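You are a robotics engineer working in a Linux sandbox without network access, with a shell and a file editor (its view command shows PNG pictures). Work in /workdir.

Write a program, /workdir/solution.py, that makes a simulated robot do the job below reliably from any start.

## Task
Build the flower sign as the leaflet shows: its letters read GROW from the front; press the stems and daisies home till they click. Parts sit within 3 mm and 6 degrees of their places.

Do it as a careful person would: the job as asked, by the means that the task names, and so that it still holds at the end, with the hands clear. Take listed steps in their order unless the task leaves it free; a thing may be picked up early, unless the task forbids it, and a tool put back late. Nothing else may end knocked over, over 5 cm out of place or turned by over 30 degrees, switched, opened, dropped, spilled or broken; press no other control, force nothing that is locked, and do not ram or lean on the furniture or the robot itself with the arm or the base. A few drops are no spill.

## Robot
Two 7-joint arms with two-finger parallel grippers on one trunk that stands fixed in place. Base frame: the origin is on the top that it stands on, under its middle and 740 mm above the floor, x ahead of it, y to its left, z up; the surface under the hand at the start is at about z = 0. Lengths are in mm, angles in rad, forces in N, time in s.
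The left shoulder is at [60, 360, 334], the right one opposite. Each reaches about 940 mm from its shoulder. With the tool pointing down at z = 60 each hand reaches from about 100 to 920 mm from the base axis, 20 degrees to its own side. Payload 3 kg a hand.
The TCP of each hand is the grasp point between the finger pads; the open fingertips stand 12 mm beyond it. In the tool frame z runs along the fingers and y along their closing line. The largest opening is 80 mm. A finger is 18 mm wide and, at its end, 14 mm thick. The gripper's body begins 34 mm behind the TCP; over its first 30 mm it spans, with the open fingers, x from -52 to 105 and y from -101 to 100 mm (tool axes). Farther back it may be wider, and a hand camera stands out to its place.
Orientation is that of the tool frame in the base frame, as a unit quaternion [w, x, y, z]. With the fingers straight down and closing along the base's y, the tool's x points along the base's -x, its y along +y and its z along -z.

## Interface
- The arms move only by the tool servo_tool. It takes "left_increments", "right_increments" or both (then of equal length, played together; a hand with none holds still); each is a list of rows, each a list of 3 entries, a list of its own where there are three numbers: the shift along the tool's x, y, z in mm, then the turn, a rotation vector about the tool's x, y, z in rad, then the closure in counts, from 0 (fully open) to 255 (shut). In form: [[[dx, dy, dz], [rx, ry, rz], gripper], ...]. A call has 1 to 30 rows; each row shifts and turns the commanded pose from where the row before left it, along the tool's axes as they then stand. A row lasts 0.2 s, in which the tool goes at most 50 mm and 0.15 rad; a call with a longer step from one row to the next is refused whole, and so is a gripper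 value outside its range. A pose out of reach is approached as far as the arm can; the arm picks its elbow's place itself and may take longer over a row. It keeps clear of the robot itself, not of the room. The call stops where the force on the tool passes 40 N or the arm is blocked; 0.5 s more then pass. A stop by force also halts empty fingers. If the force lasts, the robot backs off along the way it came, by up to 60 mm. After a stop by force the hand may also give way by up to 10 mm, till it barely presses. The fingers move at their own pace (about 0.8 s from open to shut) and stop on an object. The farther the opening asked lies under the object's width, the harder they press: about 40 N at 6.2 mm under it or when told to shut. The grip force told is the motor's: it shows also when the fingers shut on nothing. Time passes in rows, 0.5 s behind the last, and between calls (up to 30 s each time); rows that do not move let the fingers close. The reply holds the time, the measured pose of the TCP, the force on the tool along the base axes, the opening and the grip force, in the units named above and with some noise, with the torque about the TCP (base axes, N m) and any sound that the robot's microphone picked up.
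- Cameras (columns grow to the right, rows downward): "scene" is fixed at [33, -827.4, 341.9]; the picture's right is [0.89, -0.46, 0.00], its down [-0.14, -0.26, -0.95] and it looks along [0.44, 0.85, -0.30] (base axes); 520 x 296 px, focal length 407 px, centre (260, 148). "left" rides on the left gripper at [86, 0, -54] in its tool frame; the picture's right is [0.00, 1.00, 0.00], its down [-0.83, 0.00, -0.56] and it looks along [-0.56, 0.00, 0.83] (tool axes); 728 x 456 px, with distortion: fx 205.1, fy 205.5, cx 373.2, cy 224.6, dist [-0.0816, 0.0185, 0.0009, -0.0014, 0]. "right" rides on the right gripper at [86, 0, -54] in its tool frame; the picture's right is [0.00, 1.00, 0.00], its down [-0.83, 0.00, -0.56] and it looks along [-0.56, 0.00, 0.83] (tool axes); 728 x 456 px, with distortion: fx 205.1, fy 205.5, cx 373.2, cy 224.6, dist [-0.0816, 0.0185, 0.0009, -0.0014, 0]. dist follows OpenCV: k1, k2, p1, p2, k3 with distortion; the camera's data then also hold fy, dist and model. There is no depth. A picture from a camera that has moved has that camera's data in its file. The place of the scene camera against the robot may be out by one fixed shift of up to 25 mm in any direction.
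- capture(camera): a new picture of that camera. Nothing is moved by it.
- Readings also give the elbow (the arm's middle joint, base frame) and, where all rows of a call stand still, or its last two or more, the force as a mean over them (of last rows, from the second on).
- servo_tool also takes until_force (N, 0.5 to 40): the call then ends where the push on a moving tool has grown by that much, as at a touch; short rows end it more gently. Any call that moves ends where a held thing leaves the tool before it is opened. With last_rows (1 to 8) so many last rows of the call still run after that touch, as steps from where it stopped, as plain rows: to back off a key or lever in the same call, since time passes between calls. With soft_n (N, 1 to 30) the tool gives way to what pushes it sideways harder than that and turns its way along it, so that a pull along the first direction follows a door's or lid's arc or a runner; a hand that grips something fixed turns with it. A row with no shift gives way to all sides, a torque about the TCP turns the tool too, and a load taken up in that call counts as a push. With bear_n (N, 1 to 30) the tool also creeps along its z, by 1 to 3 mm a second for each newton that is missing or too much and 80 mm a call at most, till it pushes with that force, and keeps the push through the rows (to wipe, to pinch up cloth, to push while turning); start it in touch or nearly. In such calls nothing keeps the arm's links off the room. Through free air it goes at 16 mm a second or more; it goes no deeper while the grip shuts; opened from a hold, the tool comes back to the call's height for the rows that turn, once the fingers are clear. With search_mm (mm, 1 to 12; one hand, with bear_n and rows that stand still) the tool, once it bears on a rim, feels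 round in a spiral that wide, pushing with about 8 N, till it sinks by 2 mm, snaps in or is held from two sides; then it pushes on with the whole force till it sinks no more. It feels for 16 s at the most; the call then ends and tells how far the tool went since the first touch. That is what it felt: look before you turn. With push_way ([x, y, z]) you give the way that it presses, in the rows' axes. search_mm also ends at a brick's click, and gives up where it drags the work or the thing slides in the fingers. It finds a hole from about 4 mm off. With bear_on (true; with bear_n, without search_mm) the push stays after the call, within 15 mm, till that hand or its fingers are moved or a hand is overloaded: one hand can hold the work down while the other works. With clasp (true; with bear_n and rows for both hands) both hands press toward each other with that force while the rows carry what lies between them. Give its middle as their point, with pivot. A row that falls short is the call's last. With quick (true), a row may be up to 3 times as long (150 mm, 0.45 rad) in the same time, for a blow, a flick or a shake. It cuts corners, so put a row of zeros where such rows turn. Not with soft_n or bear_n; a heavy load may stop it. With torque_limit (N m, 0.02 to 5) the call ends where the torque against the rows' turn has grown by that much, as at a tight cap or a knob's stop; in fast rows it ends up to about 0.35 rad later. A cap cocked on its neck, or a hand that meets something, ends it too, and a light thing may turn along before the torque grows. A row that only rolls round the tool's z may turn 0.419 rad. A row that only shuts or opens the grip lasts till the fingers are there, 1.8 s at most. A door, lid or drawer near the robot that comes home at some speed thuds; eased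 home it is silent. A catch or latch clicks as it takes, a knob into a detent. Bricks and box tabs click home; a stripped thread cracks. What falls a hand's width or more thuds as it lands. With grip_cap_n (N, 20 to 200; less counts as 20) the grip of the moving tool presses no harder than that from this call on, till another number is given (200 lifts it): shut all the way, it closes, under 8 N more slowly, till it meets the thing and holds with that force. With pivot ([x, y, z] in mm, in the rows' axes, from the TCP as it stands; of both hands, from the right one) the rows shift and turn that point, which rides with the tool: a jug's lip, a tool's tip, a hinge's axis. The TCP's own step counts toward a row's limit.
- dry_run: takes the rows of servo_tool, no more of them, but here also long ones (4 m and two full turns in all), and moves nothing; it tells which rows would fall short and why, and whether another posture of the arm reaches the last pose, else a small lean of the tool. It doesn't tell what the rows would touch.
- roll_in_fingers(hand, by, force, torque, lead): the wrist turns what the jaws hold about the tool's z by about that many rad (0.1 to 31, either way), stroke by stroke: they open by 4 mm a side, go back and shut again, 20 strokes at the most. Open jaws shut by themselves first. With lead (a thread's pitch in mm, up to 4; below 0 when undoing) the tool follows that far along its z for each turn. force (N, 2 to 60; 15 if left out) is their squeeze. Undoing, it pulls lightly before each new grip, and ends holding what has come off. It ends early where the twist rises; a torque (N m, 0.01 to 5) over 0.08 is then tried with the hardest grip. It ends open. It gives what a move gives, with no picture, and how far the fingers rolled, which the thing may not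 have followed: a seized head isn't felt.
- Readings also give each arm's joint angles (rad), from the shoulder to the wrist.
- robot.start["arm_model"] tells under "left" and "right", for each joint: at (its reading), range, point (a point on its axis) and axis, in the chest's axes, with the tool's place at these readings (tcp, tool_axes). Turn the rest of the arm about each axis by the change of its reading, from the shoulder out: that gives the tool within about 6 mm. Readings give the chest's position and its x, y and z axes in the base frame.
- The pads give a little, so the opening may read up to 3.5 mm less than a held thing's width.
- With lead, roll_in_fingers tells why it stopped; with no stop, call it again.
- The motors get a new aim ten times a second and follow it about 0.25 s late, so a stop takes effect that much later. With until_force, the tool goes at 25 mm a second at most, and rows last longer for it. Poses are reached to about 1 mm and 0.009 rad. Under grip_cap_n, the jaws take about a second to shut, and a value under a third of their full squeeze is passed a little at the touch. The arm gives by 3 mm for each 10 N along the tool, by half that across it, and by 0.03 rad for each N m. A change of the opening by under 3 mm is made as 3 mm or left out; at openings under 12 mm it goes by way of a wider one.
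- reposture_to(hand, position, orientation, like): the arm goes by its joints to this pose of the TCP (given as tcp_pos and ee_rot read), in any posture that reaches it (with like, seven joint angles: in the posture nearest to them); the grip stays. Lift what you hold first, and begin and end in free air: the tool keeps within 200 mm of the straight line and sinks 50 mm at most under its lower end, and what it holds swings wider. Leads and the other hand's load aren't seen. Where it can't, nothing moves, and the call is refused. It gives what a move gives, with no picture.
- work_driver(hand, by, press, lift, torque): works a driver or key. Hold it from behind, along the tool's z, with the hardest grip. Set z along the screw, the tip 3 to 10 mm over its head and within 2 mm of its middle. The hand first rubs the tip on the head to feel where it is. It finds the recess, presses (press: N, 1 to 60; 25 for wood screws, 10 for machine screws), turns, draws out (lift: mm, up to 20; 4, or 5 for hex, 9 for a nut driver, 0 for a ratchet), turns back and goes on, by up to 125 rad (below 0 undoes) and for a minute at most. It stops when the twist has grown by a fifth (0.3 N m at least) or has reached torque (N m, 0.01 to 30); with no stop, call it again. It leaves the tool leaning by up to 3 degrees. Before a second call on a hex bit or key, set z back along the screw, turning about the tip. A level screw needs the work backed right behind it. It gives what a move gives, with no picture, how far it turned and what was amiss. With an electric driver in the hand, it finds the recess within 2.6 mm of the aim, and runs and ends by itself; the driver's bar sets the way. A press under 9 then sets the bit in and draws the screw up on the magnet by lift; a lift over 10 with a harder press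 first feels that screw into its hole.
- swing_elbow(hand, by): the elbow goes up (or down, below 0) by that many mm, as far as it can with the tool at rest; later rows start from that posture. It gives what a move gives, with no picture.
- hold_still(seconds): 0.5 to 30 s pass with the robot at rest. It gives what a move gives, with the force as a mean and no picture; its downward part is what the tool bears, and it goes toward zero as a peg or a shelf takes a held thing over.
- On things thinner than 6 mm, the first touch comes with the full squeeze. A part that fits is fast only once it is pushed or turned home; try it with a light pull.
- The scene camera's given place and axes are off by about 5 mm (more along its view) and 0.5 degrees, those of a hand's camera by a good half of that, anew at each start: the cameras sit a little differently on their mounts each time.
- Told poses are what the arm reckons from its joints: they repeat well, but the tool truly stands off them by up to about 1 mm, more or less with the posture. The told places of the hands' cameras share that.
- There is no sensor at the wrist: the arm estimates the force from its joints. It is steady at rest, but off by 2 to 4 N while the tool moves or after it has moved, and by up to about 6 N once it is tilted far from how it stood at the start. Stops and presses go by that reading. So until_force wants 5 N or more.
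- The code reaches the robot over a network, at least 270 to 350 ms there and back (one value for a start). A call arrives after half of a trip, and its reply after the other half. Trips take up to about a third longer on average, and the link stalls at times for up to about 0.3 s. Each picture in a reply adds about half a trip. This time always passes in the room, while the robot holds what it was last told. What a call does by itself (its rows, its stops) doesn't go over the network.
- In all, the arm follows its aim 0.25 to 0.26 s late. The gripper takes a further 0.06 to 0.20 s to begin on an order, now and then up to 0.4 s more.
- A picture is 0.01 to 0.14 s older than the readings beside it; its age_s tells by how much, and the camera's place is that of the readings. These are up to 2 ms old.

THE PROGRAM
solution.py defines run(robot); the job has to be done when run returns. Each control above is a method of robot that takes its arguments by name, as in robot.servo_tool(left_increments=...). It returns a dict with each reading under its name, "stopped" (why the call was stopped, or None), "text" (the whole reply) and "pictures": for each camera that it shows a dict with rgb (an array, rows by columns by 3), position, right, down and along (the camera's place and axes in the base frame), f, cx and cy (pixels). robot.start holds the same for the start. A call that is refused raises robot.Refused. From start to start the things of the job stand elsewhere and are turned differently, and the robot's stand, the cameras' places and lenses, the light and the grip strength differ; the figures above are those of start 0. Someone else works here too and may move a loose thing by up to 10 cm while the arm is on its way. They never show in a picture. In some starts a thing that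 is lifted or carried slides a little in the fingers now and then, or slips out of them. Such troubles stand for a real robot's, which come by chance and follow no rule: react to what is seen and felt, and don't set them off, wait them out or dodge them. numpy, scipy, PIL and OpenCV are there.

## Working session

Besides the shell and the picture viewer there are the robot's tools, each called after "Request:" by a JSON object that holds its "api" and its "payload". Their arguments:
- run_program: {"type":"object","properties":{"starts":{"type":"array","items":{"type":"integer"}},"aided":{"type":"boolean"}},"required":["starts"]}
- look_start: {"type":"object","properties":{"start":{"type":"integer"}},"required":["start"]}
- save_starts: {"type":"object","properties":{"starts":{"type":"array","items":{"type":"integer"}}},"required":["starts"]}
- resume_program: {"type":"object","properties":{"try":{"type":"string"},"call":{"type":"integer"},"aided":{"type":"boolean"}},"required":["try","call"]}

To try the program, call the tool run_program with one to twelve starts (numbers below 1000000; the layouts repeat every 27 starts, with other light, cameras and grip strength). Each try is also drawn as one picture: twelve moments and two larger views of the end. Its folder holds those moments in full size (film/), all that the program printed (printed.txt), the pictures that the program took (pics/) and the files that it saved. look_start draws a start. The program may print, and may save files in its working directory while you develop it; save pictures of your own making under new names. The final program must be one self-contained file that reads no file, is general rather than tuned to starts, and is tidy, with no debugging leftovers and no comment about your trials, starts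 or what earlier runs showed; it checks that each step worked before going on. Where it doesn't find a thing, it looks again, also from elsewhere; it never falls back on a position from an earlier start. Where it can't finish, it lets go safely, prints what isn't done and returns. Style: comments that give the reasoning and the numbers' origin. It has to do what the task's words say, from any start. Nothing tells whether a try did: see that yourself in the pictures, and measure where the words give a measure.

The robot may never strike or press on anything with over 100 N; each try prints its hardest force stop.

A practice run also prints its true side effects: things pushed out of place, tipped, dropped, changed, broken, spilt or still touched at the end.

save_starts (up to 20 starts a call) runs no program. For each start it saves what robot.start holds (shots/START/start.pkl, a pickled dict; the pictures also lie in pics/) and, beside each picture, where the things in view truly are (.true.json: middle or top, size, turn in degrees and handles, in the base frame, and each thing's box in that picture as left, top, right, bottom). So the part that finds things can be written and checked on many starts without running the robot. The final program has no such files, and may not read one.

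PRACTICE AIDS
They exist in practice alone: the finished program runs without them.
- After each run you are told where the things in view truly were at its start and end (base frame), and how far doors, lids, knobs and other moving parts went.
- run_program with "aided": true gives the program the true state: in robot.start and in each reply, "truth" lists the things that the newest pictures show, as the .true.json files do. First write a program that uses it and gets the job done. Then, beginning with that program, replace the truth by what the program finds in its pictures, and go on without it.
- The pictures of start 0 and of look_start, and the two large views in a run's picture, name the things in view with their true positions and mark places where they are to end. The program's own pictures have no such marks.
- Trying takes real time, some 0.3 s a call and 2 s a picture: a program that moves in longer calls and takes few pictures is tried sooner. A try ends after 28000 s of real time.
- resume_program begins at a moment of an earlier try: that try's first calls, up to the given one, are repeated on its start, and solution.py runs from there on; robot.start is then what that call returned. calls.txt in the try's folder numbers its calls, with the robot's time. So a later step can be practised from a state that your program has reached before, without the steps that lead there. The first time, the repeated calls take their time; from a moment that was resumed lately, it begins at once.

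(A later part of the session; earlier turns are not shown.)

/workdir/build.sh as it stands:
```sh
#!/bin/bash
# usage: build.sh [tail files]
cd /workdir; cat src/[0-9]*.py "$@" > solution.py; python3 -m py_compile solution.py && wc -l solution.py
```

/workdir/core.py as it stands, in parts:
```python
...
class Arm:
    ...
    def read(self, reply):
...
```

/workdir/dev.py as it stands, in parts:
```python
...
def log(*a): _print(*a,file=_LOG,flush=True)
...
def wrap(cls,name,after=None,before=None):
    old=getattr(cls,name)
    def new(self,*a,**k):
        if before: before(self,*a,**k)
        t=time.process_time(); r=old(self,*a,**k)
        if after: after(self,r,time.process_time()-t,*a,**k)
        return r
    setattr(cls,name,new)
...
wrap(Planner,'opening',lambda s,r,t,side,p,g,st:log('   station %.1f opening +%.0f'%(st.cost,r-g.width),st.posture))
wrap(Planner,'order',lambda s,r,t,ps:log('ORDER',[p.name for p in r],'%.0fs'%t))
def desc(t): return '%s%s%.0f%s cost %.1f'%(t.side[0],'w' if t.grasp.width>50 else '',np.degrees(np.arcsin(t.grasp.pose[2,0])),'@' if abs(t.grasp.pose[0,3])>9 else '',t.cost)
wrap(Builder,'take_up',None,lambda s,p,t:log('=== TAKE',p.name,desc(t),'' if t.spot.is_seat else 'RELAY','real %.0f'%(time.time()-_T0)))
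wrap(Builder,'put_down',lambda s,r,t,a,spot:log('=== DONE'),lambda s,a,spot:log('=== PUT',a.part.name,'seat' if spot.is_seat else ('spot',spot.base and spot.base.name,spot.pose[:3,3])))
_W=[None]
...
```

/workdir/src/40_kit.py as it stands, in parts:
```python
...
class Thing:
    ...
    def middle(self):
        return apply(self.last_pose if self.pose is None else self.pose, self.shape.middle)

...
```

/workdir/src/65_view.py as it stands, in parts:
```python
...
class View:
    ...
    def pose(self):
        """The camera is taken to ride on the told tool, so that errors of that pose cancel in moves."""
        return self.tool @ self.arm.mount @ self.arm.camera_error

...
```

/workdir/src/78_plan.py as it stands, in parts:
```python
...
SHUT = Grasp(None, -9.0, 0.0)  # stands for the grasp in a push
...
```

```bash
cd /workdir; cat pl.sh; cat t_plan.py | head -60; cat src/78_plan.py
```

```text
#!/bin/bash
cd /workdir; (OMP_NUM_THREADS=1 python3 t_plan.py $1 > o1.txt 2>&1 &  OMP_NUM_THREADS=1 python3 t_plan.py $2 > o2.txt 2>&1; wait); cat o1.txt o2.txt | cut -c1-260
import time,glob,sys,pickle
exec(''.join(open(f).read() for f in sorted(glob.glob('src/[0-7]*.py')))+open('truthkit.py').read())
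np.set_printoptions(precision=2,suppress=True,linewidth=200)
class Fake: pass
def planner(s):
    r=Fake(); r.start=pickle.load(open(f'shots/{s}/start.pkl','rb')); kit=Kit(); arms={x:Arm(r,x) for x in SIDES}
    set_truth(kit,layout_truth(s)); P=Planner(kit,arms,Sight(kit,list(arms.values())))
    P.unseen=[]
    pts=np.array([t.pose[:2,3] for t in kit.things if t.pose is not None]+[FOOT[x][:2,3] for x in SIDES],np.float32); hull=cv2.convexHull(pts)
    G=np.array([(x,y,0) for x in range(0,641,40) for y in range(-680,641,40)],float); S=np.concatenate([FEET,FIXED[1:],*kit.solids()])
    P.bare_table=G[ball_gaps(np.pad(G,((0,0),(0,1))),S).min(axis=0)>65]
    return P
def desc(t): return 'push %.1f'%t.cost if t.grasp is SHUT else '%s%s%.0f%s %.1f'%(t.side[0],'w' if t.grasp.width>50 else '',np.degrees(np.arcsin(t.grasp.pose[2,0])),'@' if abs(t.grasp.pose[0,3])>9 else '',t.cost)
if __name__=='__main__':
  for s in map(int,sys.argv[1].split(',')):
    P=planner(s); kit=P.kit; t0=time.time(); out=[]
    for step in kit.steps:
        todo=[p for p in step if p.pose is not None]
        if not todo: continue
        try: todo=P.order(todo)
        except Trouble as e:
            out.append('**%s**'%[p.name for p in todo])
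            for p in todo: p.pose=p.last_pose
        for part in todo:
            for n in range(3):
                take=P.take(part)
                if take is None: out.append('**%s**'%part.name); part.fitted=True; break
                part.pose=pose_of(take.spot); part.fitted=take.spot.is_seat
                out.append(part.name[:1]+part.name[12:13]+' '+desc(take)+('' if part.fitted else ' RELAY'+(take.spot.base.name[0] if take.spot.base else '')))
                if part.fitted: break
    print(s,' | '.join(out),'%.0fs'%(time.time()-t0),[p.name for p in kit.things if p.pose is None] or '',flush=True)
# --------------------------------------------------------------------------------------------
# Planning: which arm takes a part with which grasp, and where it looks from.
# --------------------------------------------------------------------------------------------

NO_LOAD = boxes()
TOWERS = np.concatenate([FOOT[side] @ column(75, 400) for side in SIDES])  # the arms' upright parts
# A place for a part, in the frame of a base (None: the table), and how deep the part goes in there.
Spot = namedtuple("Spot", "base pose entry is_seat", defaults=[False])
# A way to take or leave a part, and the spot that it is taken to. Costs under EASY are everyday work.
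Option = namedtuple("Option", "cost side grasp station spot", defaults=[None])
EASY = 3.3
SHUT = Grasp(None, -9.0, 0.0)  # stands for the grasp in a push


def pose_of(spot):
    return spot.pose if spot.base is None else spot.base.pose @ spot.pose


def openings_for(grasp):
    """From the opening that is best to the narrowest that will do, which is 2.5 mm clear on each side."""
    return np.clip(grasp.width + np.array([9, 7, 5]), 0, 80)


def grasp_of(arm):
    return Grasp(inv(arm.hold), arm.opening + 1, 0.0)


def raised(side, point):
    """An arm out of the way: nearly upright, its shoulder's narrow side toward the point."""
    way = inv(FOOT[side])[:2, 3] + point[:2]
    return np.array([np.arctan2(way[1], way[0]) * SIGN[side][0], -0.25, 0, 0.7, 0, 1.6, 0])


class Planner:
    def __init__(self, kit, arms, sight):
        self.kit, self.arms, self.sight = kit, arms, sight
        self.shunned = {side: [] for side in SIDES}  # stations where work went wrong
        self.unseen = [boxes((-1000, 1000, -1000, 1000, 0, 250))]  # kept out of till the table has been seen
        self.bare_table = np.zeros((0, 3))  # points where the pictures showed nothing but the top

    def room(self, side, but=(), clear_of=None):
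        """The room of one arm, with the other as it stands or raised clear of a point."""
        other = self.arms[OTHER[side]]
        held = [arm.part for arm in self.arms.values()]
        posture = other.posture if clear_of is None else raised(other.side, clear_of)
        return Room(side, self.sight.solids(*but, *held) + self.unseen, posture, other.boxes(), self.shunned[side])

    def stops(self, arm, posture):
        """The postures by which an arm gets to this one: on a roomy way if there is one."""
        # Nothing but the leaflet (265 mm) stands higher than the finished sign (157 mm).
        high = 290 if self.kit.leaflet.pose is None else 165
        for height, widening, berth, effort in ((high, 0.15, 14, 200), (high, 0.06, 0, 800), (0, 0.0, 0, 1000)):
            way = WayFinder(self.room(arm.side), arm.posture, posture, arm.boxes(), height, widening, berth).way(effort)
            if way is not None:
                return [stop for a, b in zip(way, way[1:]) for stop in short_legs(arm.side, a, b)]
        raise Trouble(f"there is no clear way for the {arm.side} arm")

    def viewpoint(self, thing, point, distance, dislike):
        """The best arm and station for a picture of a point; dislike rates the directions of view."""
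        best = None
        solids = np.concatenate([FIXED, TOWERS, *self.sight.solids(thing, *[arm.part for arm in self.arms.values()])])
        for side, arm in self.arms.items():
            tools = np.concatenate([spins(24) @ turn(np.radians(lean) * Y) @ DOWN for lean in (-15, 0, 15, 34)])
            cameras = tools @ arm.mount
            ways = cameras[:, :3, 2]
            tools[:, :3, 3] = point - distance * ways - cameras[:, :3, 3]
            room = self.room(side, clear_of=point)
            # An arm that holds a part does the looking itself: to make way it would have to lift it high.
            costs = dislike(ways) + 4.0 * (box_ranges(point, -ways, solids) < distance) + 6.0 * (self.arms[OTHER[side]].part is not None)
            free = room.hand_gap(tools, arm.boxes()) > TRAVEL_GAP + 10
            station = best_station(room, tools[free], tools[free], costs[free], arm.boxes(), NO_LOAD, arm.posture)
            if station:
                cost = station.cost + 0.002 * norm(arm.pose[:3, 3] - point)
                best = Option(cost, side, None, station) if best is None or cost < best.cost else best
        return best

    def station(self, side, part, pose, grasp, came_from=None):
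        """The best way for one arm to take or leave the part at a pose with this grasp, or None."""
        works = part.levelled(pose) @ part.spins @ grasp.pose
        hand, load = hand_boxes(openings_for(grasp)[-1]), inv(grasp.pose) @ part.solids
        return self.approach(side, part, pose, works[works[:, 2, 2] < 0.1], hand, load, came_from)

    def approach(self, side, part, pose, works, hand, load, came_from=None):
        """The best station from which the hand goes straight down to one of these tool poses at a part."""
        if not len(works) or norm(pose[:2, 3] - FOOT[side][:2, 3]) > 1000:
            return None
        room = self.room(side, but=[part], clear_of=pose[:3, 3])
        works = works[drum_slack(works, hand) > 0]
        gap = room.hand_gap(works, hand)
        works, gap = works[gap > WORK_GAP], gap[gap > WORK_GAP]
        lift = np.zeros(len(works))
        # Near an arm's foot or the mast the hand hovers a little farther off, where it is free to travel.
        ways = pose[:2, 3] - [FOOT["left"][:2, 3], FOOT["right"][:2, 3], (0, 0)]
        aside = shift(*30 * (norm(ways) < [260, 260, 160]) @ unit(ways))
        for up in range(25, 260, 20):
            waiting = np.nonzero((lift == 0) & (gap > WORK_GAP))[0]
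            if len(waiting):
                higher = shift(z=up) @ works[waiting]
                gap[waiting] = np.minimum(gap[waiting], room.hand_gap(higher, hand))
                free = np.ones(len(waiting), bool)
                for hovers in np.unique([higher, aside @ higher], axis=0):
                    free &= room.hand_gap(hovers, np.concatenate([hand, load])) > TRAVEL_GAP + 2
                    free &= box_gaps(hovers[:, None] @ hand, pose @ part.solids) > TRAVEL_GAP + 2
                lift[waiting[free]] = up * (up > 40)
        works, gap, lift = (values[(lift > 0) & (gap > WORK_GAP)] for values in (works, gap, lift))
        hovers = aside @ works
        hovers[:, 2, 3] += lift
        lean = np.arccos(np.clip(-works[:, 2, 2], -1, 1))
        # The camera should see where the part enters; for a stem nothing else tells where its foot is.
        eyes = (works @ self.arms[side].mount)[:, :3, 3] - pose[:3, 3]
        hidden = sum(box_ranges(pose[:3, 3] + (part.entry + 1) * Z, unit(eyes + way * works[:, :3, 1]), room.things) < 120
                     for way in (-20, 20)) if len(works) else 0
        costs = np.interp(gap, (WORK_GAP, 4, 10), (0.9, 0.4, 0)) + 0.8 * lean + (0.6 if part.kind == "stem" else 0.1) * hidden
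        return best_station(room, works, hovers, costs, hand, load, self.arms[side].posture if came_from is None else came_from)

    def gap_on_way_down(self, side, part, work, hover, opening):
        way = [shift(z=up) @ work for up in np.arange(0, hover[2, 3] - work[2, 3] + 10, 10)]
        return self.room(side, but=[part]).hand_gap(way, hand_boxes(opening)).min()

    def opening(self, side, part, grasp, station):
        """The widest opening that leaves 3 mm to the things, or as much as the narrowest leaves."""
        gaps = np.array([self.gap_on_way_down(side, part, station.work, station.hover, opening) for opening in openings_for(grasp)])
        return openings_for(grasp)[np.argmax(gaps > min(3, gaps[-1] - 0.3))]

    def options(self, part, pose):
        """All arms and grasps that work at the pose, the best first."""
        grasps = part.grasps if pose[2, 2] > np.cos(0.15) else part.grasps + part.odd_grasps
        found = [(side, grasp, self.station(side, part, pose, grasp)) for side in SIDES for grasp in grasps]
        return sorted((Option(station.cost + grasp.cost, side, grasp, station) for side, grasp, station in found if station),
                      key=lambda option: option.cost)

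    def seat(self, part):
        return Spot(self.kit.plinth, part.seat, part.entry, True)

    def best_to(self, spot, part, options, limit=np.inf):
        """The best of the options whose grasp also works at the spot, with the cost of both; or None."""
        best = None
        for option in options:
            if option.cost + option.grasp.cost + 0.2 < limit:
                station = self.station(option.side, part, pose_of(spot), option.grasp, option.station and option.station.posture)
                if station and option.cost + option.grasp.cost + station.cost < limit:
                    limit = option.cost + option.grasp.cost + station.cost
                    best = option._replace(cost=limit, spot=spot)
        return best

    def openness(self, part, points):
        """How far it is from each point to what would be in the way of a hand there, up to 160 mm."""
        solids = np.concatenate([FEET, FIXED[1:], *self.sight.solids(part)])
        return np.minimum(ball_gaps(np.array([(x, y, 70, 0) for x, y, _ in points]), solids).min(axis=0), 160)

    def handiest(self, spots, part, sides):
        """The free ones of the spots, those first that are open and at a good reach for these arms."""
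        rated = []
        for spot, openness in zip(spots, self.openness(part, [pose_of(spot)[:3, 3] for spot in spots]) if spots else []):
            pose = pose_of(spot)
            gap = box_gaps((pose @ part.solids)[None], np.concatenate([FEET, FIXED[1:], *self.sight.solids(part, spot.base)]))[0]
            if gap > (30 if spot.base is None else 8):
                reach = np.mean([(norm(pose[:2, 3] - FOOT[side][:2, 3]) - 460) ** 2 for side in sides])
                rated.append((reach - 500 * openness, spot))
        return [spot for _, spot in sorted(rated, key=lambda pair: pair[0])]

    def table_spots(self, part, sides, poses, count):
        """The poses at so many places on the bare table that lie well apart."""
        chosen = []
        for spot in self.handiest([Spot(None, shift(*point), 0.0) for point in self.bare_table], part, sides):
            if len(chosen) < count and all(apart(spot.pose, other)[0] > 110 for other in chosen):
                chosen.append(spot.pose)
        return [Spot(None, place @ shift(*-apply(pose, part.shape.middle)[:2]) @ pose, 0.0) for place in chosen for pose in poses]

    def spots(self, part, sides):
        """Free places where the part can be stood, the best first."""
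        kit = self.kit
        if part.kind == "letter":
            slots = [(kit.letter_holder, shift(x, y, HOLDER_TOP)) for x in (-47, 0, 47) for y in (-35, 35)]
            slots += [(kit.plinth, other.seat) for other in kit.letters if {part.name, other.name} == {"G", "O"}]  # same tenon
            slots = [Spot(base, pose @ twin, TENON) for base, pose in slots for twin in part.twins]
        else:
            slots = [Spot(kit.flower_holder, shift(x, 40, HOLDER_PLATE), 20.0) for x in (-40, 40) if part.kind == "stem"]
        slots = self.handiest([slot for slot in slots if slot.base.pose is not None], part, sides)
        if part.kind == "letter":  # at a pinch it stands on its tenons
            return slots + self.table_spots(part, sides, shift(z=TENON) @ spins(6), 3)
        return slots if part.kind == "stem" else self.table_spots(part, sides, spins(1), 12)

    def relay(self, part, takes, limit=np.inf):
        """The best of the takes to a spot from which a new grasp gets the part to its seat; or None."""
        leaves, best = takes and self.options(part, pose_of(self.seat(part))), None
        for spot in self.spots(part, (takes[0].side, leaves[0].side)) if leaves else []:
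            trouble = 3.0 if spot.base is None and part.kind == "letter" else 1.0
            second = self.best_to(spot, part, leaves[:10], limit - trouble)
            first = second and self.best_to(spot, part, takes, limit - trouble)
            if first:
                limit = max(first.cost, second.cost) + trouble
                best = first._replace(cost=limit)
                if limit < EASY + 1:
                    break
        return best

    def onward(self, part, takes):
        """The best of the takes to the part's seat, or to a spot where it is taken anew; or None."""
        direct = self.best_to(self.seat(part), part, takes)
        if direct and direct.cost < EASY + 1:
            return direct
        return self.relay(part, takes, direct.cost if direct else np.inf) or direct

    def lay_down(self, part, takes):
        """The best of the takes to lay a fallen part on the open table, in a way that it gets on from; or None."""
        places = {side: self.table_spots(part, [side], spins(1), 2) for side in SIDES if any(take.side == side for take in takes)}
        pose, tries = part.pose, 0
        for lay, place, spin in itertools.product(part.lays, sum(places.values(), []), spins(6)):
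            spot = place._replace(pose=place.pose @ spin @ shift(*-apply(lay, part.shape.middle)[:2]) @ lay)
            found = tries < 12 and self.best_to(spot, part, takes)
            if found:
                part.pose, tries = part.rested(spot.pose), tries + 1
                gets_on = self.onward(part, self.options(part, part.pose))
                part.pose = pose
                if gets_on:
                    return found._replace(cost=found.cost + 5)
        return None

    def push_along(self, part, way):
        """The best arm and station from which shut fingers push the part that way, or None."""
        ahead, hand, solids = unit(way), hand_boxes(0), part.pose @ part.solids
        skin = apply(part.pose, part.shape.probes) @ np.column_stack([ahead, np.cross(Z, ahead)])
        # The fingertips start just clear of the part, 2.5 mm over the table or over what the part lies on.
        tips = [shift(*(skin[:, 0].min() - behind) * ahead + aside * np.cross(Z, ahead) + up * Z)
                for behind in (12.5, 19) for aside in np.percentile(skin[:, 1], (50, 25, 75))
                for up in (2.5, HOLDER_TOP + 2.5, PLINTH_TOP + 2.5) if up < part.middle()[2] + 1]
        hands = np.concatenate([spins(24) @ shift(z=12.2 * np.cos(lean) + 9.6 * abs(np.sin(lean))) @ turn(lean * Y) @ DOWN
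                                for lean in (0, 0.5, -0.3)])
        for tip, side in itertools.product(tips, sorted(SIDES, key=lambda side: abs(norm(part.middle() - FOOT[side][:3, 3]) - 460))):
            room, works = self.room(side, but=[part], clear_of=part.middle()), tip @ hands
            works = works[box_gaps(works[:, None] @ hand, solids) > 1]
            for step in np.linspace(0 * way, way, 6):
                works = works[(room.hand_gap(shift(*step) @ works, hand) > WORK_GAP) & (drum_slack(shift(*step) @ works, hand) > 3)]
            station = self.approach(side, part, part.pose, works, hand, NO_LOAD)
            if station and station.cost < 5:
                return Option(station.cost + 12, side, SHUT, station, Spot(None, shift(*way) @ part.pose, 0.0))
        return None

    def push(self, part):
        """A push that brings a part which no grasp fits to a more open place, past all else; or None."""
        others, middle = np.concatenate([FEET, FIXED[1:], *self.sight.solids(part)]), part.middle()
        table = cv2.convexHull(np.float32([(0, 0), *self.bare_table[:, :2]]))
        ways = np.concatenate([spins(24)[:, :3, 0] * length for length in (45, 85, 130)])
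        for way in ways[np.argsort(0.15 * norm(ways) - self.openness(part, middle + ways))]:
            gaps = box_gaps(np.array([shift(*step) @ part.pose @ part.solids for step in np.linspace(0 * way, way, 12)]), others)
            if gaps.min() > min(gaps[0], 6) - 1 and cv2.pointPolygonTest(table, (middle + way)[:2].tolist(), False) > 0:
                found = self.push_along(part, way)
                if found:
                    return found
        return None

    def take(self, part):
        """The best way to move a part toward its seat, or None."""
        takes = self.options(part, part.pose)
        found = self.onward(part, takes)
        if found or not self.options(part, pose_of(self.seat(part))):
            return found
        if part.is_upright():
            return self.push(part) if part.stem else None
        return self.lay_down(part, takes) or self.push(part)

    def order(self, parts):
        """The parts in an order in which none shuts out a later one, and the hardest is about easiest."""
        places = [part.pose for part in parts]

        @functools.cache
        def cost(part, place, later):
            for other in parts:
                other.fitted = other is not part and other not in dict(later)
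            for other, its_place in later + ((part, place),):
                other.pose = places[its_place]
            take = self.take(part)
            return take.cost if take else np.inf

        def search(pending, limit):
            for i, (part, place) in enumerate(pending):
                later = pending[:i] + pending[i + 1:]
                rest = search(later, limit) if cost(part, place, later) < limit else None
                if rest is not None:
                    return [(part, place)] + rest
            return None if pending else []

        def crowding(pair):  # a seat near an arm's foot leaves the hand few choices, so it is tried first
            return min(norm(pose_of(self.seat(pair[0]))[:2, 3] - FOOT[side][:2, 3]) for side in SIDES)

        # The pots are alike, so either may go on either stem.
        shares = itertools.permutations(range(len(parts))) if parts[0].kind == "pot" else [range(len(parts))]
        starts = [tuple(sorted(zip(parts, share), key=crowding)) for share in shares]
        found = next(filter(None, (search(start, limit) for limit in (EASY, 4.3, 5.5, 7, 10, 100) for start in starts)), None)
        for part, place in found or starts[0]:
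            part.fitted, part.pose = False, places[place]
        if not found:
            for part in [part for part in parts if not part.is_upright()] or parts:
                part.lose()  # it may have been misjudged, so it is looked at anew
            raise Trouble("no way was found to bring the " + " and the ".join(part.name for part in parts) + " into place")
        return [part for part, _ in found]

    def new_spot(self, arm, toward_seat):
        """Where the held part can go as it is held: its seat, a spot for a new grasp, or any spot."""
        part = arm.part
        held = [Option(0.0, arm.side, grasp_of(arm), None)]
        found = toward_seat and (self.best_to(self.seat(part), part, held) or self.relay(part, held))
        found = found or next(filter(None, (self.best_to(spot, part, held) for spot in self.spots(part, [arm.side]))), None)
        found = found or self.lay_down(part, held)
        if not found:
            raise Trouble(f"there is no place where the {part.name} can be set down")
        return found.spot
```

```bash
cd /workdir; cat src/80_job.py src/85_build.py
```

```text
# --------------------------------------------------------------------------------------------
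# Getting about and looking round.
# --------------------------------------------------------------------------------------------

# Where a camera looks straight down from, with y on its arm's side. The first set covers all
# that the arms reach; the second shows what stood behind something in the first.
SURVEYS = [((140, 680, 480), (380, 450, 500), (380, 100, 500)), ((330, 720, 460), (540, 280, 460), (250, 30, 460))]
LOOKING_DOWN = turn(np.pi * unit(X + Y))


class Scout:
    def __init__(self, robot):
        self.robot, self.kit = robot, Kit()
        self.arms = {side: Arm(robot, side) for side in SIDES}
        self.sight = Sight(self.kit, list(self.arms.values()))
        self.planner = Planner(self.kit, self.arms, self.sight)

    def look(self, arm):
        """A picture, after a rest that lets the arm catch up with its aim."""
        arm.read(self.robot.hold_still(seconds=0.5))
        return View(self.robot.capture(camera=arm.side)["pictures"][arm.side], arm, self.sight.arms)

    def travel(self, arm, posture):
        arm.back_out()
        for _ in range(4):
            kept_to_plan = all(arm.reposture(stop) for stop in self.planner.stops(arm, posture))
            distance, angle = apart(arm.pose, tool_pose(arm.side, posture))
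            if kept_to_plan or distance < 5 and angle < 0.05:
                return
        raise Trouble(f"the {arm.side} arm does not keep to its way")

    def go_to(self, arm, station):
        """Raises the other arm if it is at all in the way, and goes to the station's hover pose."""
        other, point = self.arms[OTHER[arm.side]], station.work[:3, 3]
        postures = np.array([station.posture, follow(arm.side, [station.posture], station.work[None])[0][0]])
        slack, best = (self.planner.room(arm.side, clear_of=where).arm_slack(postures, arm.boxes()) for where in (None, point))
        clear = raised(other.side, point)
        with self.shunning(arm, station):
            if np.abs(other.posture - clear)[1:].max() > 0.3 or np.any(slack < best - 1):
                try:
                    self.travel(other, clear)
                except Trouble:  # this arm may itself be in the way of that
                    self.travel(arm, READY)
                    self.travel(other, clear)
            self.travel(arm, station.posture)

    @contextlib.contextmanager
    def shunning(self, arm, station):
        """If what is done within goes wrong, other stations are preferred from then on."""
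        try:
            yield
        except Trouble:
            self.planner.shunned[arm.side].append(station)
            raise

    def survey(self, eyes):
        views = []
        for arm, (x, y, z) in itertools.product(self.arms.values(), eyes):
            foot = FOOT[arm.side][:3, 3]
            eye = np.array([x, y * np.sign(foot[1]), z])
            outward = np.arctan2(eye[1] - foot[1], eye[0] - foot[0])  # the fingers then hide the far side only
            asides = np.array([0, -0.3, 0.3])
            tools = np.array([on_table(*eye[:2], outward + aside, z) for aside in asides]) @ LOOKING_DOWN @ inv(arm.mount)
            station = best_station(self.planner.room(arm.side, clear_of=eye), tools, tools, np.abs(asides), arm.boxes(), NO_LOAD, arm.posture)
            if station and arm.part is None:
                self.go_to(arm, station)
                arm.grip(80)
                views.append(self.look(arm))
        return views

    def views_of(self, thing, point, distance, best_way):
        """Pictures of a point, each from a new side and about along or against the best way."""
        taken = []

        def dislike(ways):
            return 3 * (1 - np.abs(ways @ best_way)) + sum(np.interp(ways @ way, (0.6, 1), (0, 4)) for way in taken)

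        for _ in range(4):
            option = self.planner.viewpoint(thing, point, distance, dislike)
            if option:
                self.go_to(self.arms[option.side], option.station)
                view = self.look(self.arms[option.side])
                taken.append(view.pose[:3, 2])
                yield view

    def get_overview(self):
        """Finds where the cameras sit and where everything stands."""
        for arm in self.arms.values():
            arm.move(shift(z=420 - arm.pose[2, 3]) @ arm.pose)
        views = []
        for eyes in SURVEYS:
            if any(thing.pose is None for thing in self.kit.things):
                views += self.survey(eyes)
                if self.kit.plinth.pose is not None or self.sight.calibrate(views):
                    self.sight.find_lost(views)
        if self.kit.plinth.pose is None:
            raise Trouble("the plinth was not found")
        self.planner.unseen, self.planner.bare_table = [], self.sight.bare_table(views)

    def find_again(self, needed):
        """Looks for needed things that were lost: round their last place, and then all over."""
        def take_in(views):
            self.sight.lose_moved(views)
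            self.sight.find_lost(views)

        for thing in needed:
            if thing.pose is None and thing.last_pose is not None:
                take_in(list(itertools.islice(self.views_of(thing, thing.middle(), 330, Z), 2)))
        for eyes in SURVEYS:
            if any(thing.pose is None for thing in needed):
                take_in(self.survey(eyes))
        for thing in needed:
            if thing.pose is None:
                raise Trouble(f"the {thing.name} was not found")

    def inspect(self, part):
        """A closer look, to tell which way a G or an R faces or how a tipped part lies."""
        views = []
        for view in self.views_of(part, part.middle(), 220, part.pose[:3, 1] if part.kind == "letter" else np.zeros(3)):
            views.append(view)
            if part.is_upright():
                second, best = sorted((self.sight.fit(part, part.pose @ twin, views, RESTING, NEAR_REACHES) for twin in part.twins),
                                      key=lambda found: found.match)
                if best.match > max(CLEARLY_FOUND, 1.25 * second.match):
                    break
            else:
                best = best_of([self.sight.fit(part, part.pose @ twin, views, ANYHOW, NEAR_REACHES) for twin in part.twins]
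                               + [self.sight.find(part, views, part.middle(), 45)] * (len(views) > 1))
                if len(views) > 1:
                    break
        if not views or best.match < FOUND:
            part.lose()
            raise Trouble(f"the {part.name} does not show at its place")
        part.pose, part.inspected = best.pose, True

    def review(self, parts, views):
        """Makes sure that the parts sit in their places, by the given pictures or else by new ones."""
        plinth = self.kit.plinth
        doubted = [part for part in parts if not (views and self.sight.shows_seated(part, views))]
        if doubted:
            middle = np.mean([apply(plinth.pose @ part.seat, part.shape.middle) for part in doubted], axis=0)
            for view in self.views_of(doubted[0], middle, 260, plinth.pose[:3, 1]):
                self.sight.confirm(plinth, view)
                views = views + [view]
                doubted = [part for part in doubted if not self.sight.shows_seated(part, [view])]
                if not doubted:
                    break
        # What was felt to go home is taken again only if it is plainly elsewhere, or plainly not there.
        for part in doubted:
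            at_seat = self.sight.fit_at_seat(part, views)
            found = best_of([at_seat, self.sight.find(part, views, middle, 300)])
            if found.match > CLEARLY_FOUND and not self.sight.is_seated(part, found.pose):
                part.fitted, part.pose, part.inspected = False, found.pose, False
                raise Trouble(f"the {part.name} shows out of its place")
            if at_seat.length > 150 and at_seat.match < 0.6 * FOUND:
                part.fitted = False
                part.lose()
                raise Trouble(f"the {part.name} does not show in its place")
        return doubted


# --------------------------------------------------------------------------------------------
# The job.
# --------------------------------------------------------------------------------------------

# How each kind of part sinks under a light touch: how far off its place it still goes in, how deep
# it then goes, and how much farther a chamfer reaches. A pot has to get past the stem's tip; a daisy
# stops at its catch.
Funnel = namedtuple("Funnel", "play depth chamfer")
FUNNELS = {"letter": Funnel(0.6, 5.0, 1.8), "stem": Funnel(0.55, 5.0, 0.5),
           "pot": Funnel(1.2, TIP_LENGTH + 3, 0.0), "daisy": Funnel(1.6, 1.7, 0.0)}
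# Where the way in may truly lie from the aim, along the pads and across them, and how high its rim may be.
# The camera looks along the pads, so the aim is less than half as good that way.
PLACES = np.array(list(itertools.product(np.linspace(-5, 5, 41), np.linspace(-2.5, 2.5, 21))))
RIMS = np.linspace(-3, 6, 37)
FIRST_CHANCES = np.outer((1 + norm(PLACES / [1.9, 0.85]) ** 2) ** -2.5, (1 + (RIMS / 1.1) ** 2) ** -2)


class Builder(Scout):
    def __init__(self, robot):
        super().__init__(robot)
        self.queue = []  # the order in which the parts of the present step are fitted
        self.misses = 0  # how often the part now held has failed to go in
        self.unconfirmed = []  # parts that were felt to go home but did not show there

    def come_over(self, arm, part, grasp, station):
        """Goes to the hover pose of a station, with empty fingers opened for the grasp."""
        opening = self.planner.opening(arm.side, part, grasp, station)
        if arm.part is None and opening < arm.opening:
            arm.back_out()
            arm.grip(opening)
        self.go_to(arm, station)
        if arm.part is None:
            arm.grip(opening)
        arm.way_out = opening, arm.pose

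    def descend(self, arm, part, work, height):
        """Goes down from the hover pose to that height over the work, if the whole way is free."""
        opening, hover = arm.way_out
        over = shift(z=hover[2, 3] - work[2, 3]) @ work
        if self.planner.gap_on_way_down(arm.side, part, work, hover, opening) < 0:
            raise Trouble(f"the hand has too little room with the {part.name}")
        if not arm.can_move(over, work):
            raise Trouble(f"the {arm.side} arm does not get down there with the {part.name}")
        arm.glide(over, shift(z=height) @ work)

    def take_up(self, part, take):
        arm, grasp, station = self.arms[take.side], take.grasp, take.station

        def aim():
            self.sight.confirm(part, self.look(arm))
            return nearest(part.levelled(part.pose) @ part.spins @ grasp.pose, station.work)

        self.come_over(arm, part, grasp, station)
        with self.shunning(arm, station):
            self.descend(arm, part, aim(), 25)
            arm.glide(aim())
            work = aim()
            if apart(arm.pose, work)[0] > 1.5:
                arm.glide(work)
            arm.grip(0)
            # The pads give, so the opening reads up to 3.5 mm less than the width.
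            if not -5 < arm.opening - grasp.width < 2.5:
                part.lose()
                raise Trouble(f"the fingers closed to {arm.opening:.0f} mm on the {part.name}, not to {grasp.width:.0f}")
        # The pads centre and square the part; along them it stays as it was seen.
        arm.hold = arm.gripped = twisted(twist_of(inv(arm.pose) @ work) * [1, 0, 1, 0, 1, 0]) @ inv(grasp.pose)
        arm.part, self.misses = part, 0
        arm.back_out()

    def push_out(self, part, push):
        """Slides a part over the table with shut fingers. It may turn or roll, so it is then looked for anew."""
        arm, way = self.arms[push.side], push.spot.pose[:3, 3] - part.pose[:3, 3]
        self.come_over(arm, part, SHUT, push.station)
        with self.shunning(arm, push.station):
            self.sight.confirm(part, self.look(arm))
            self.descend(arm, part, push.station.work, 0)
            part.pose = push.spot.pose
            part.lose()
            arm.move(shift(*way) @ arm.pose, step=5, until_force=8)
            arm.move(shift(*-4 * unit(way)) @ arm.pose)
        arm.way_out = 0, shift(z=push.station.hover[2, 3] - arm.pose[2, 3] + 40) @ arm.pose
        arm.back_out()

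    def aim_for(self, arm, spot, station):
        """The tool pose that has the held part at the spot, by one picture that shows them both."""
        part, view, place = arm.part, self.look(arm), spot.pose
        self.sight.measure_hold(arm, view)
        if spot.base is not None:
            self.sight.confirm(spot.base, view)
            # From as high as a stem's tip, one picture tells less than all that is known already.
            place = (spot.base.pose if part.stem else self.sight.from_here(spot.base, view)) @ spot.pose
            place = on_table(*place[:2, 3], heading(place), place[2, 3])
        return nearest(place @ part.spins @ inv(arm.hold), station.work)

    def feel_in(self, arm, spot, station):
        """Dips the part where the way in is likeliest till it goes in. Returns the aim for its seat.

        Camera and arm are each good to about as much as the fit has play, so it may take some
        tries, and the depth of each tells more of where to go. A part that is pushed hard on the
        rim, or rubbed over it, turns in the fingers; so each dip is slow and light, and the part
        is lifted clear between two of them.
        """
        play, depth, chamfer = FUNNELS[arm.part.kind]
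        catches = 1 / (1 + (norm(PLACES[:, None] - PLACES) / play) ** 6)
        chances, untried = FIRST_CHANCES / FIRST_CHANCES.sum(), np.ones(len(PLACES))
        for count in range(32):
            if count % 8 == 0:
                work = self.aim_for(arm, spot, station)
            axes = np.array([unit(np.cross(Z, work[:3, 1])), unit(work[:3, 1] * [1, 1, 0])])
            rim, by_place = spot.entry + chances.sum(axis=0) @ RIMS, chances.sum(axis=1)
            # A dip that left it in doubt is not repeated till dips beside it have shown where the rim is.
            best = np.argmax(catches @ (by_place if np.max(catches @ by_place) > 0.7 else by_place * untried))
            arm.glide(shift(*PLACES[best] @ axes + (rim + 3.5) * Z) @ work)
            arm.move(shift(z=-depth - 6) @ arm.pose, step=0.7, until_force=6)
            reached = apply(arm.pose, arm.hold[:3, 3]) - apply(work, arm.hold[:3, 3])
            off = norm(PLACES - axes @ reached) - play
            sinks = np.where(off < 0, depth, np.maximum(chamfer - off, 0))
            misfits = reached[2] - (spot.entry + RIMS - sinks[:, None])
            chances = chances * (0.02 + (1 + (misfits / 0.5) ** 2) ** -1.5)
            chances, untried = chances / chances.sum(), untried * np.where(off < 0, 0.1, 1)
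            if reached[2] < rim - max(3, depth - 1.5) or chances[off < 0].sum() > 0.7:
                return work
            arm.move(shift(z=max(rim - reached[2], 0) + 4.5) @ arm.pose, step=4)
        raise Trouble(f"the {arm.part.name} did not go in")

    def push_home(self, arm, work, clicks):
        """Pushes the part straight down, harder only if it must. Push fits take up to 30 N."""
        for force in (22, 34) if clicks else (10, 20):
            # The arm gives 3 mm for each 10 N, so the aim lies that much under the seat.
            way = arm.pose[2, 3] - work[2, 3] + 0.3 * force + 1
            arm.move(shift(z=-way) @ arm.pose, step=1.5 if way < 30 else 3, until_force=force)
            if arm.clicked if clicks else arm.pose[2, 3] - work[2, 3] < 2:
                return
        if clicks or arm.pose[2, 3] - work[2, 3] > 3.5:
            raise Trouble(f"the {arm.part.name} did not " + ("click" if clicks else "go all the way down"))

    def put_down(self, arm, spot):
        part, grasp = arm.part, grasp_of(arm)
        self.misses += 1
        station = self.planner.station(arm.side, part, pose_of(spot), grasp)
        if station is None:
            raise Trouble(f"the {arm.side} arm cannot put the {part.name} down as it holds it")
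        self.come_over(arm, part, grasp, station)
        with self.shunning(arm, station):
            self.descend(arm, part, self.aim_for(arm, spot, station), spot.entry + 10)
            arm.clicked = False
            if spot.base is None:
                arm.move(shift(z=-5) @ self.aim_for(arm, spot, station), step=2, until_force=7)
            else:
                self.push_home(arm, self.feel_in(arm, spot, station), spot.is_seat and part.clicks)
            if spot.is_seat and not part.clicks:  # a part that turns in the fingers lets the hand sink too
                self.sight.measure_hold(arm, self.look(arm))
                if not self.sight.is_seated(part, arm.pose @ arm.hold, within=5):
                    raise Trouble(f"the {part.name} sits askew")
        arm.give_up_part()
        part.pose, part.fitted = nearest(pose_of(spot) @ part.spins, part.pose), spot.is_seat
        arm.back_out()
        if spot.is_seat:
            self.review([part], [self.look(arm)])
        elif not part.is_upright():
            part.lose()  # it may have rolled or tipped

    def advance(self, steps):
        """Does the next piece of work that these steps need. Returns whether they are all done."""
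        holder = next((arm for arm in self.arms.values() if arm.part is not None), None)
        if holder:
            self.find_again([self.kit.plinth])
            self.put_down(holder, self.planner.new_spot(holder, toward_seat=self.misses < 2))
            return False
        self.find_again([self.kit.plinth])
        pending = next(filter(None, ([part for part in step if not part.fitted] for step in steps)), None)
        if pending is None:
            capped = [daisy.stem for daisy in self.kit.daisies if daisy.fitted]  # mostly hidden, and proved by the daisy
            self.unconfirmed = self.review([part for part in sum(steps, []) if part not in capped], [])
            return True
        self.find_again([thing for thing in self.kit.things if thing.last_pose is not None and thing.pose is None] + pending)
        for part in pending:
            if not part.clicks and self.sight.is_seated(part, part.pose):
                part.fitted = True
                return False
            if not part.inspected and (part.name in ("G", "R") or not part.is_upright()):
                self.inspect(part)
        self.queue = [part for part in self.queue if not part.fitted] or self.planner.order(pending)
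        take = self.planner.take(self.queue[0])
        if take is None:
            raise Trouble(f"no way was found to take the {self.queue[0].name}")
        if take.grasp is SHUT:
            self.push_out(self.queue[0], take)
        else:
            self.take_up(self.queue[0], take)
            self.put_down(self.arms[take.side], take.spot)
        return False

    def build(self):
        self.get_overview()
        for count, step in enumerate(self.kit.steps, 1):
            for _ in range(2 * len(step) + 16):
                try:
                    if self.advance(self.kit.steps[:count]):
                        break
                except (Trouble, self.robot.Refused) as trouble:
                    print("Setback:", trouble)
                    self.queue = []
            else:
                raise Trouble("there were too many setbacks")

    def clear_away(self):
        """Sets down what is still held, and raises both arms clear of everything."""
        for arm in self.arms.values():
            with contextlib.suppress(Trouble, self.robot.Refused):
                if arm.part is not None:
                    self.put_down(arm, self.planner.new_spot(arm, toward_seat=False))
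            with contextlib.suppress(Trouble, self.robot.Refused):
                if arm.part is not None:  # no proper spot: straight down till it rests on something
                    arm.way_out = openings_for(grasp_of(arm))[0], arm.pose
                    arm.move(shift(z=-arm.pose[2, 3]) @ arm.pose, step=20, until_force=7)
                    arm.give_up_part()
            arm.back_out()
        for arm in self.arms.values():
            with contextlib.suppress(Trouble, self.robot.Refused):
                self.travel(arm, raised(arm.side, FOOT[arm.side][:3, 3] + X))


def run(robot):
    builder = Builder(robot)
    try:
        builder.build()
    except (Trouble, robot.Refused) as trouble:
        print("Giving up:", trouble)
    builder.clear_away()
    missing = [part.name for part in builder.kit.parts if not part.fitted]
    print("Not in place: " + ", ".join(missing) if missing else "The sign is built.")
    if builder.unconfirmed:
        print("Felt to go home, but not seen there:", ", ".join(part.name for part in builder.unconfirmed))
```

```bash
cd /workdir; cp -r src src_bak6; python3 - <<'E'
s=open('dev.py').read()
s=s.replace("def desc(t): return '%s%s","def desc(t): return '%s push %.1f'%(t.side[0],t.cost) if t.grasp is SHUT else '%s%s")
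s=s.replace("wrap(Builder,'put_down'","wrap(Builder,'push_out',lambda s,r,t,p,k:log('=== PUSHED'),lambda s,p,t:log('=== PUSH',p.name,desc(t),'from',p.middle().round(),'by',(t.spot.pose[:3,3]-p.pose[:3,3]).round()))\nwrap(Builder,'put_down'")
s=s.replace("wrap(Planner,'order'","wrap(Planner,'take',lambda s,r,t,p:t>15 and log('   take',p.name,'%.0fs'%t,r and desc(r)))\nwrap(Planner,'order'")
open('dev.py','w').write(s)
E
./build.sh dev.py; time ./pl.sh 14,7,0 23,1,2
```

```text
2387 solution.py
14 W r0@ 1.6 | O r0 0.8 | R r0 0.5 | G r0 0.6 | s r0 0.6 | l r0 0.4 | ps r45 4.0 | pl r45 2.5 | p r0 0.9 | w r0 1.2 23s 
7 W l30@ 2.6 | O l55 2.0 | R l75@ 4.0 | G l24 2.1 | s l15 1.2 | l l0 0.4 | ps r30 3.3 RELAY | ps l45 2.3 | pl l45 2.1 | p r0 1.2 | w l-30 6.5 52s 
0 G r0 0.6 | R r0 0.3 | W l0 1.2 | O r0 0.8 | l r15 1.0 | s l0 0.3 | pl r45 2.6 | ps l45 2.1 | w r0 1.5 | p l0 1.1 16s 
23 G r0 0.7 | W l0 1.3 | R r0 0.9 | O r-12 1.6 | l r45 1.7 | s l0 0.5 | pl l0 4.3 RELAY | pl l60 3.4 | ps l38 2.9 | w r15 1.4 | p l-15 2.2 33s 
1 W l30@ 2.5 | O l45 1.9 | R l0 2.9 | G l0 1.2 | s r0 1.0 | l l0 0.3 | ps l45 1.9 | pl r45 2.1 | p l52 3.4 | w l0 1.3 21s 
2 G l24 1.6 | R r0 0.8 | O l0 1.0 | W l0 0.4 | l r15 0.9 | s l0 0.3 | pl r45 2.8 | ps r45 2.0 | w r0 1.0 | p l0 0.8 16s 
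real	1m31.341s
user	2m38.127s
sys	0m1.611s
```

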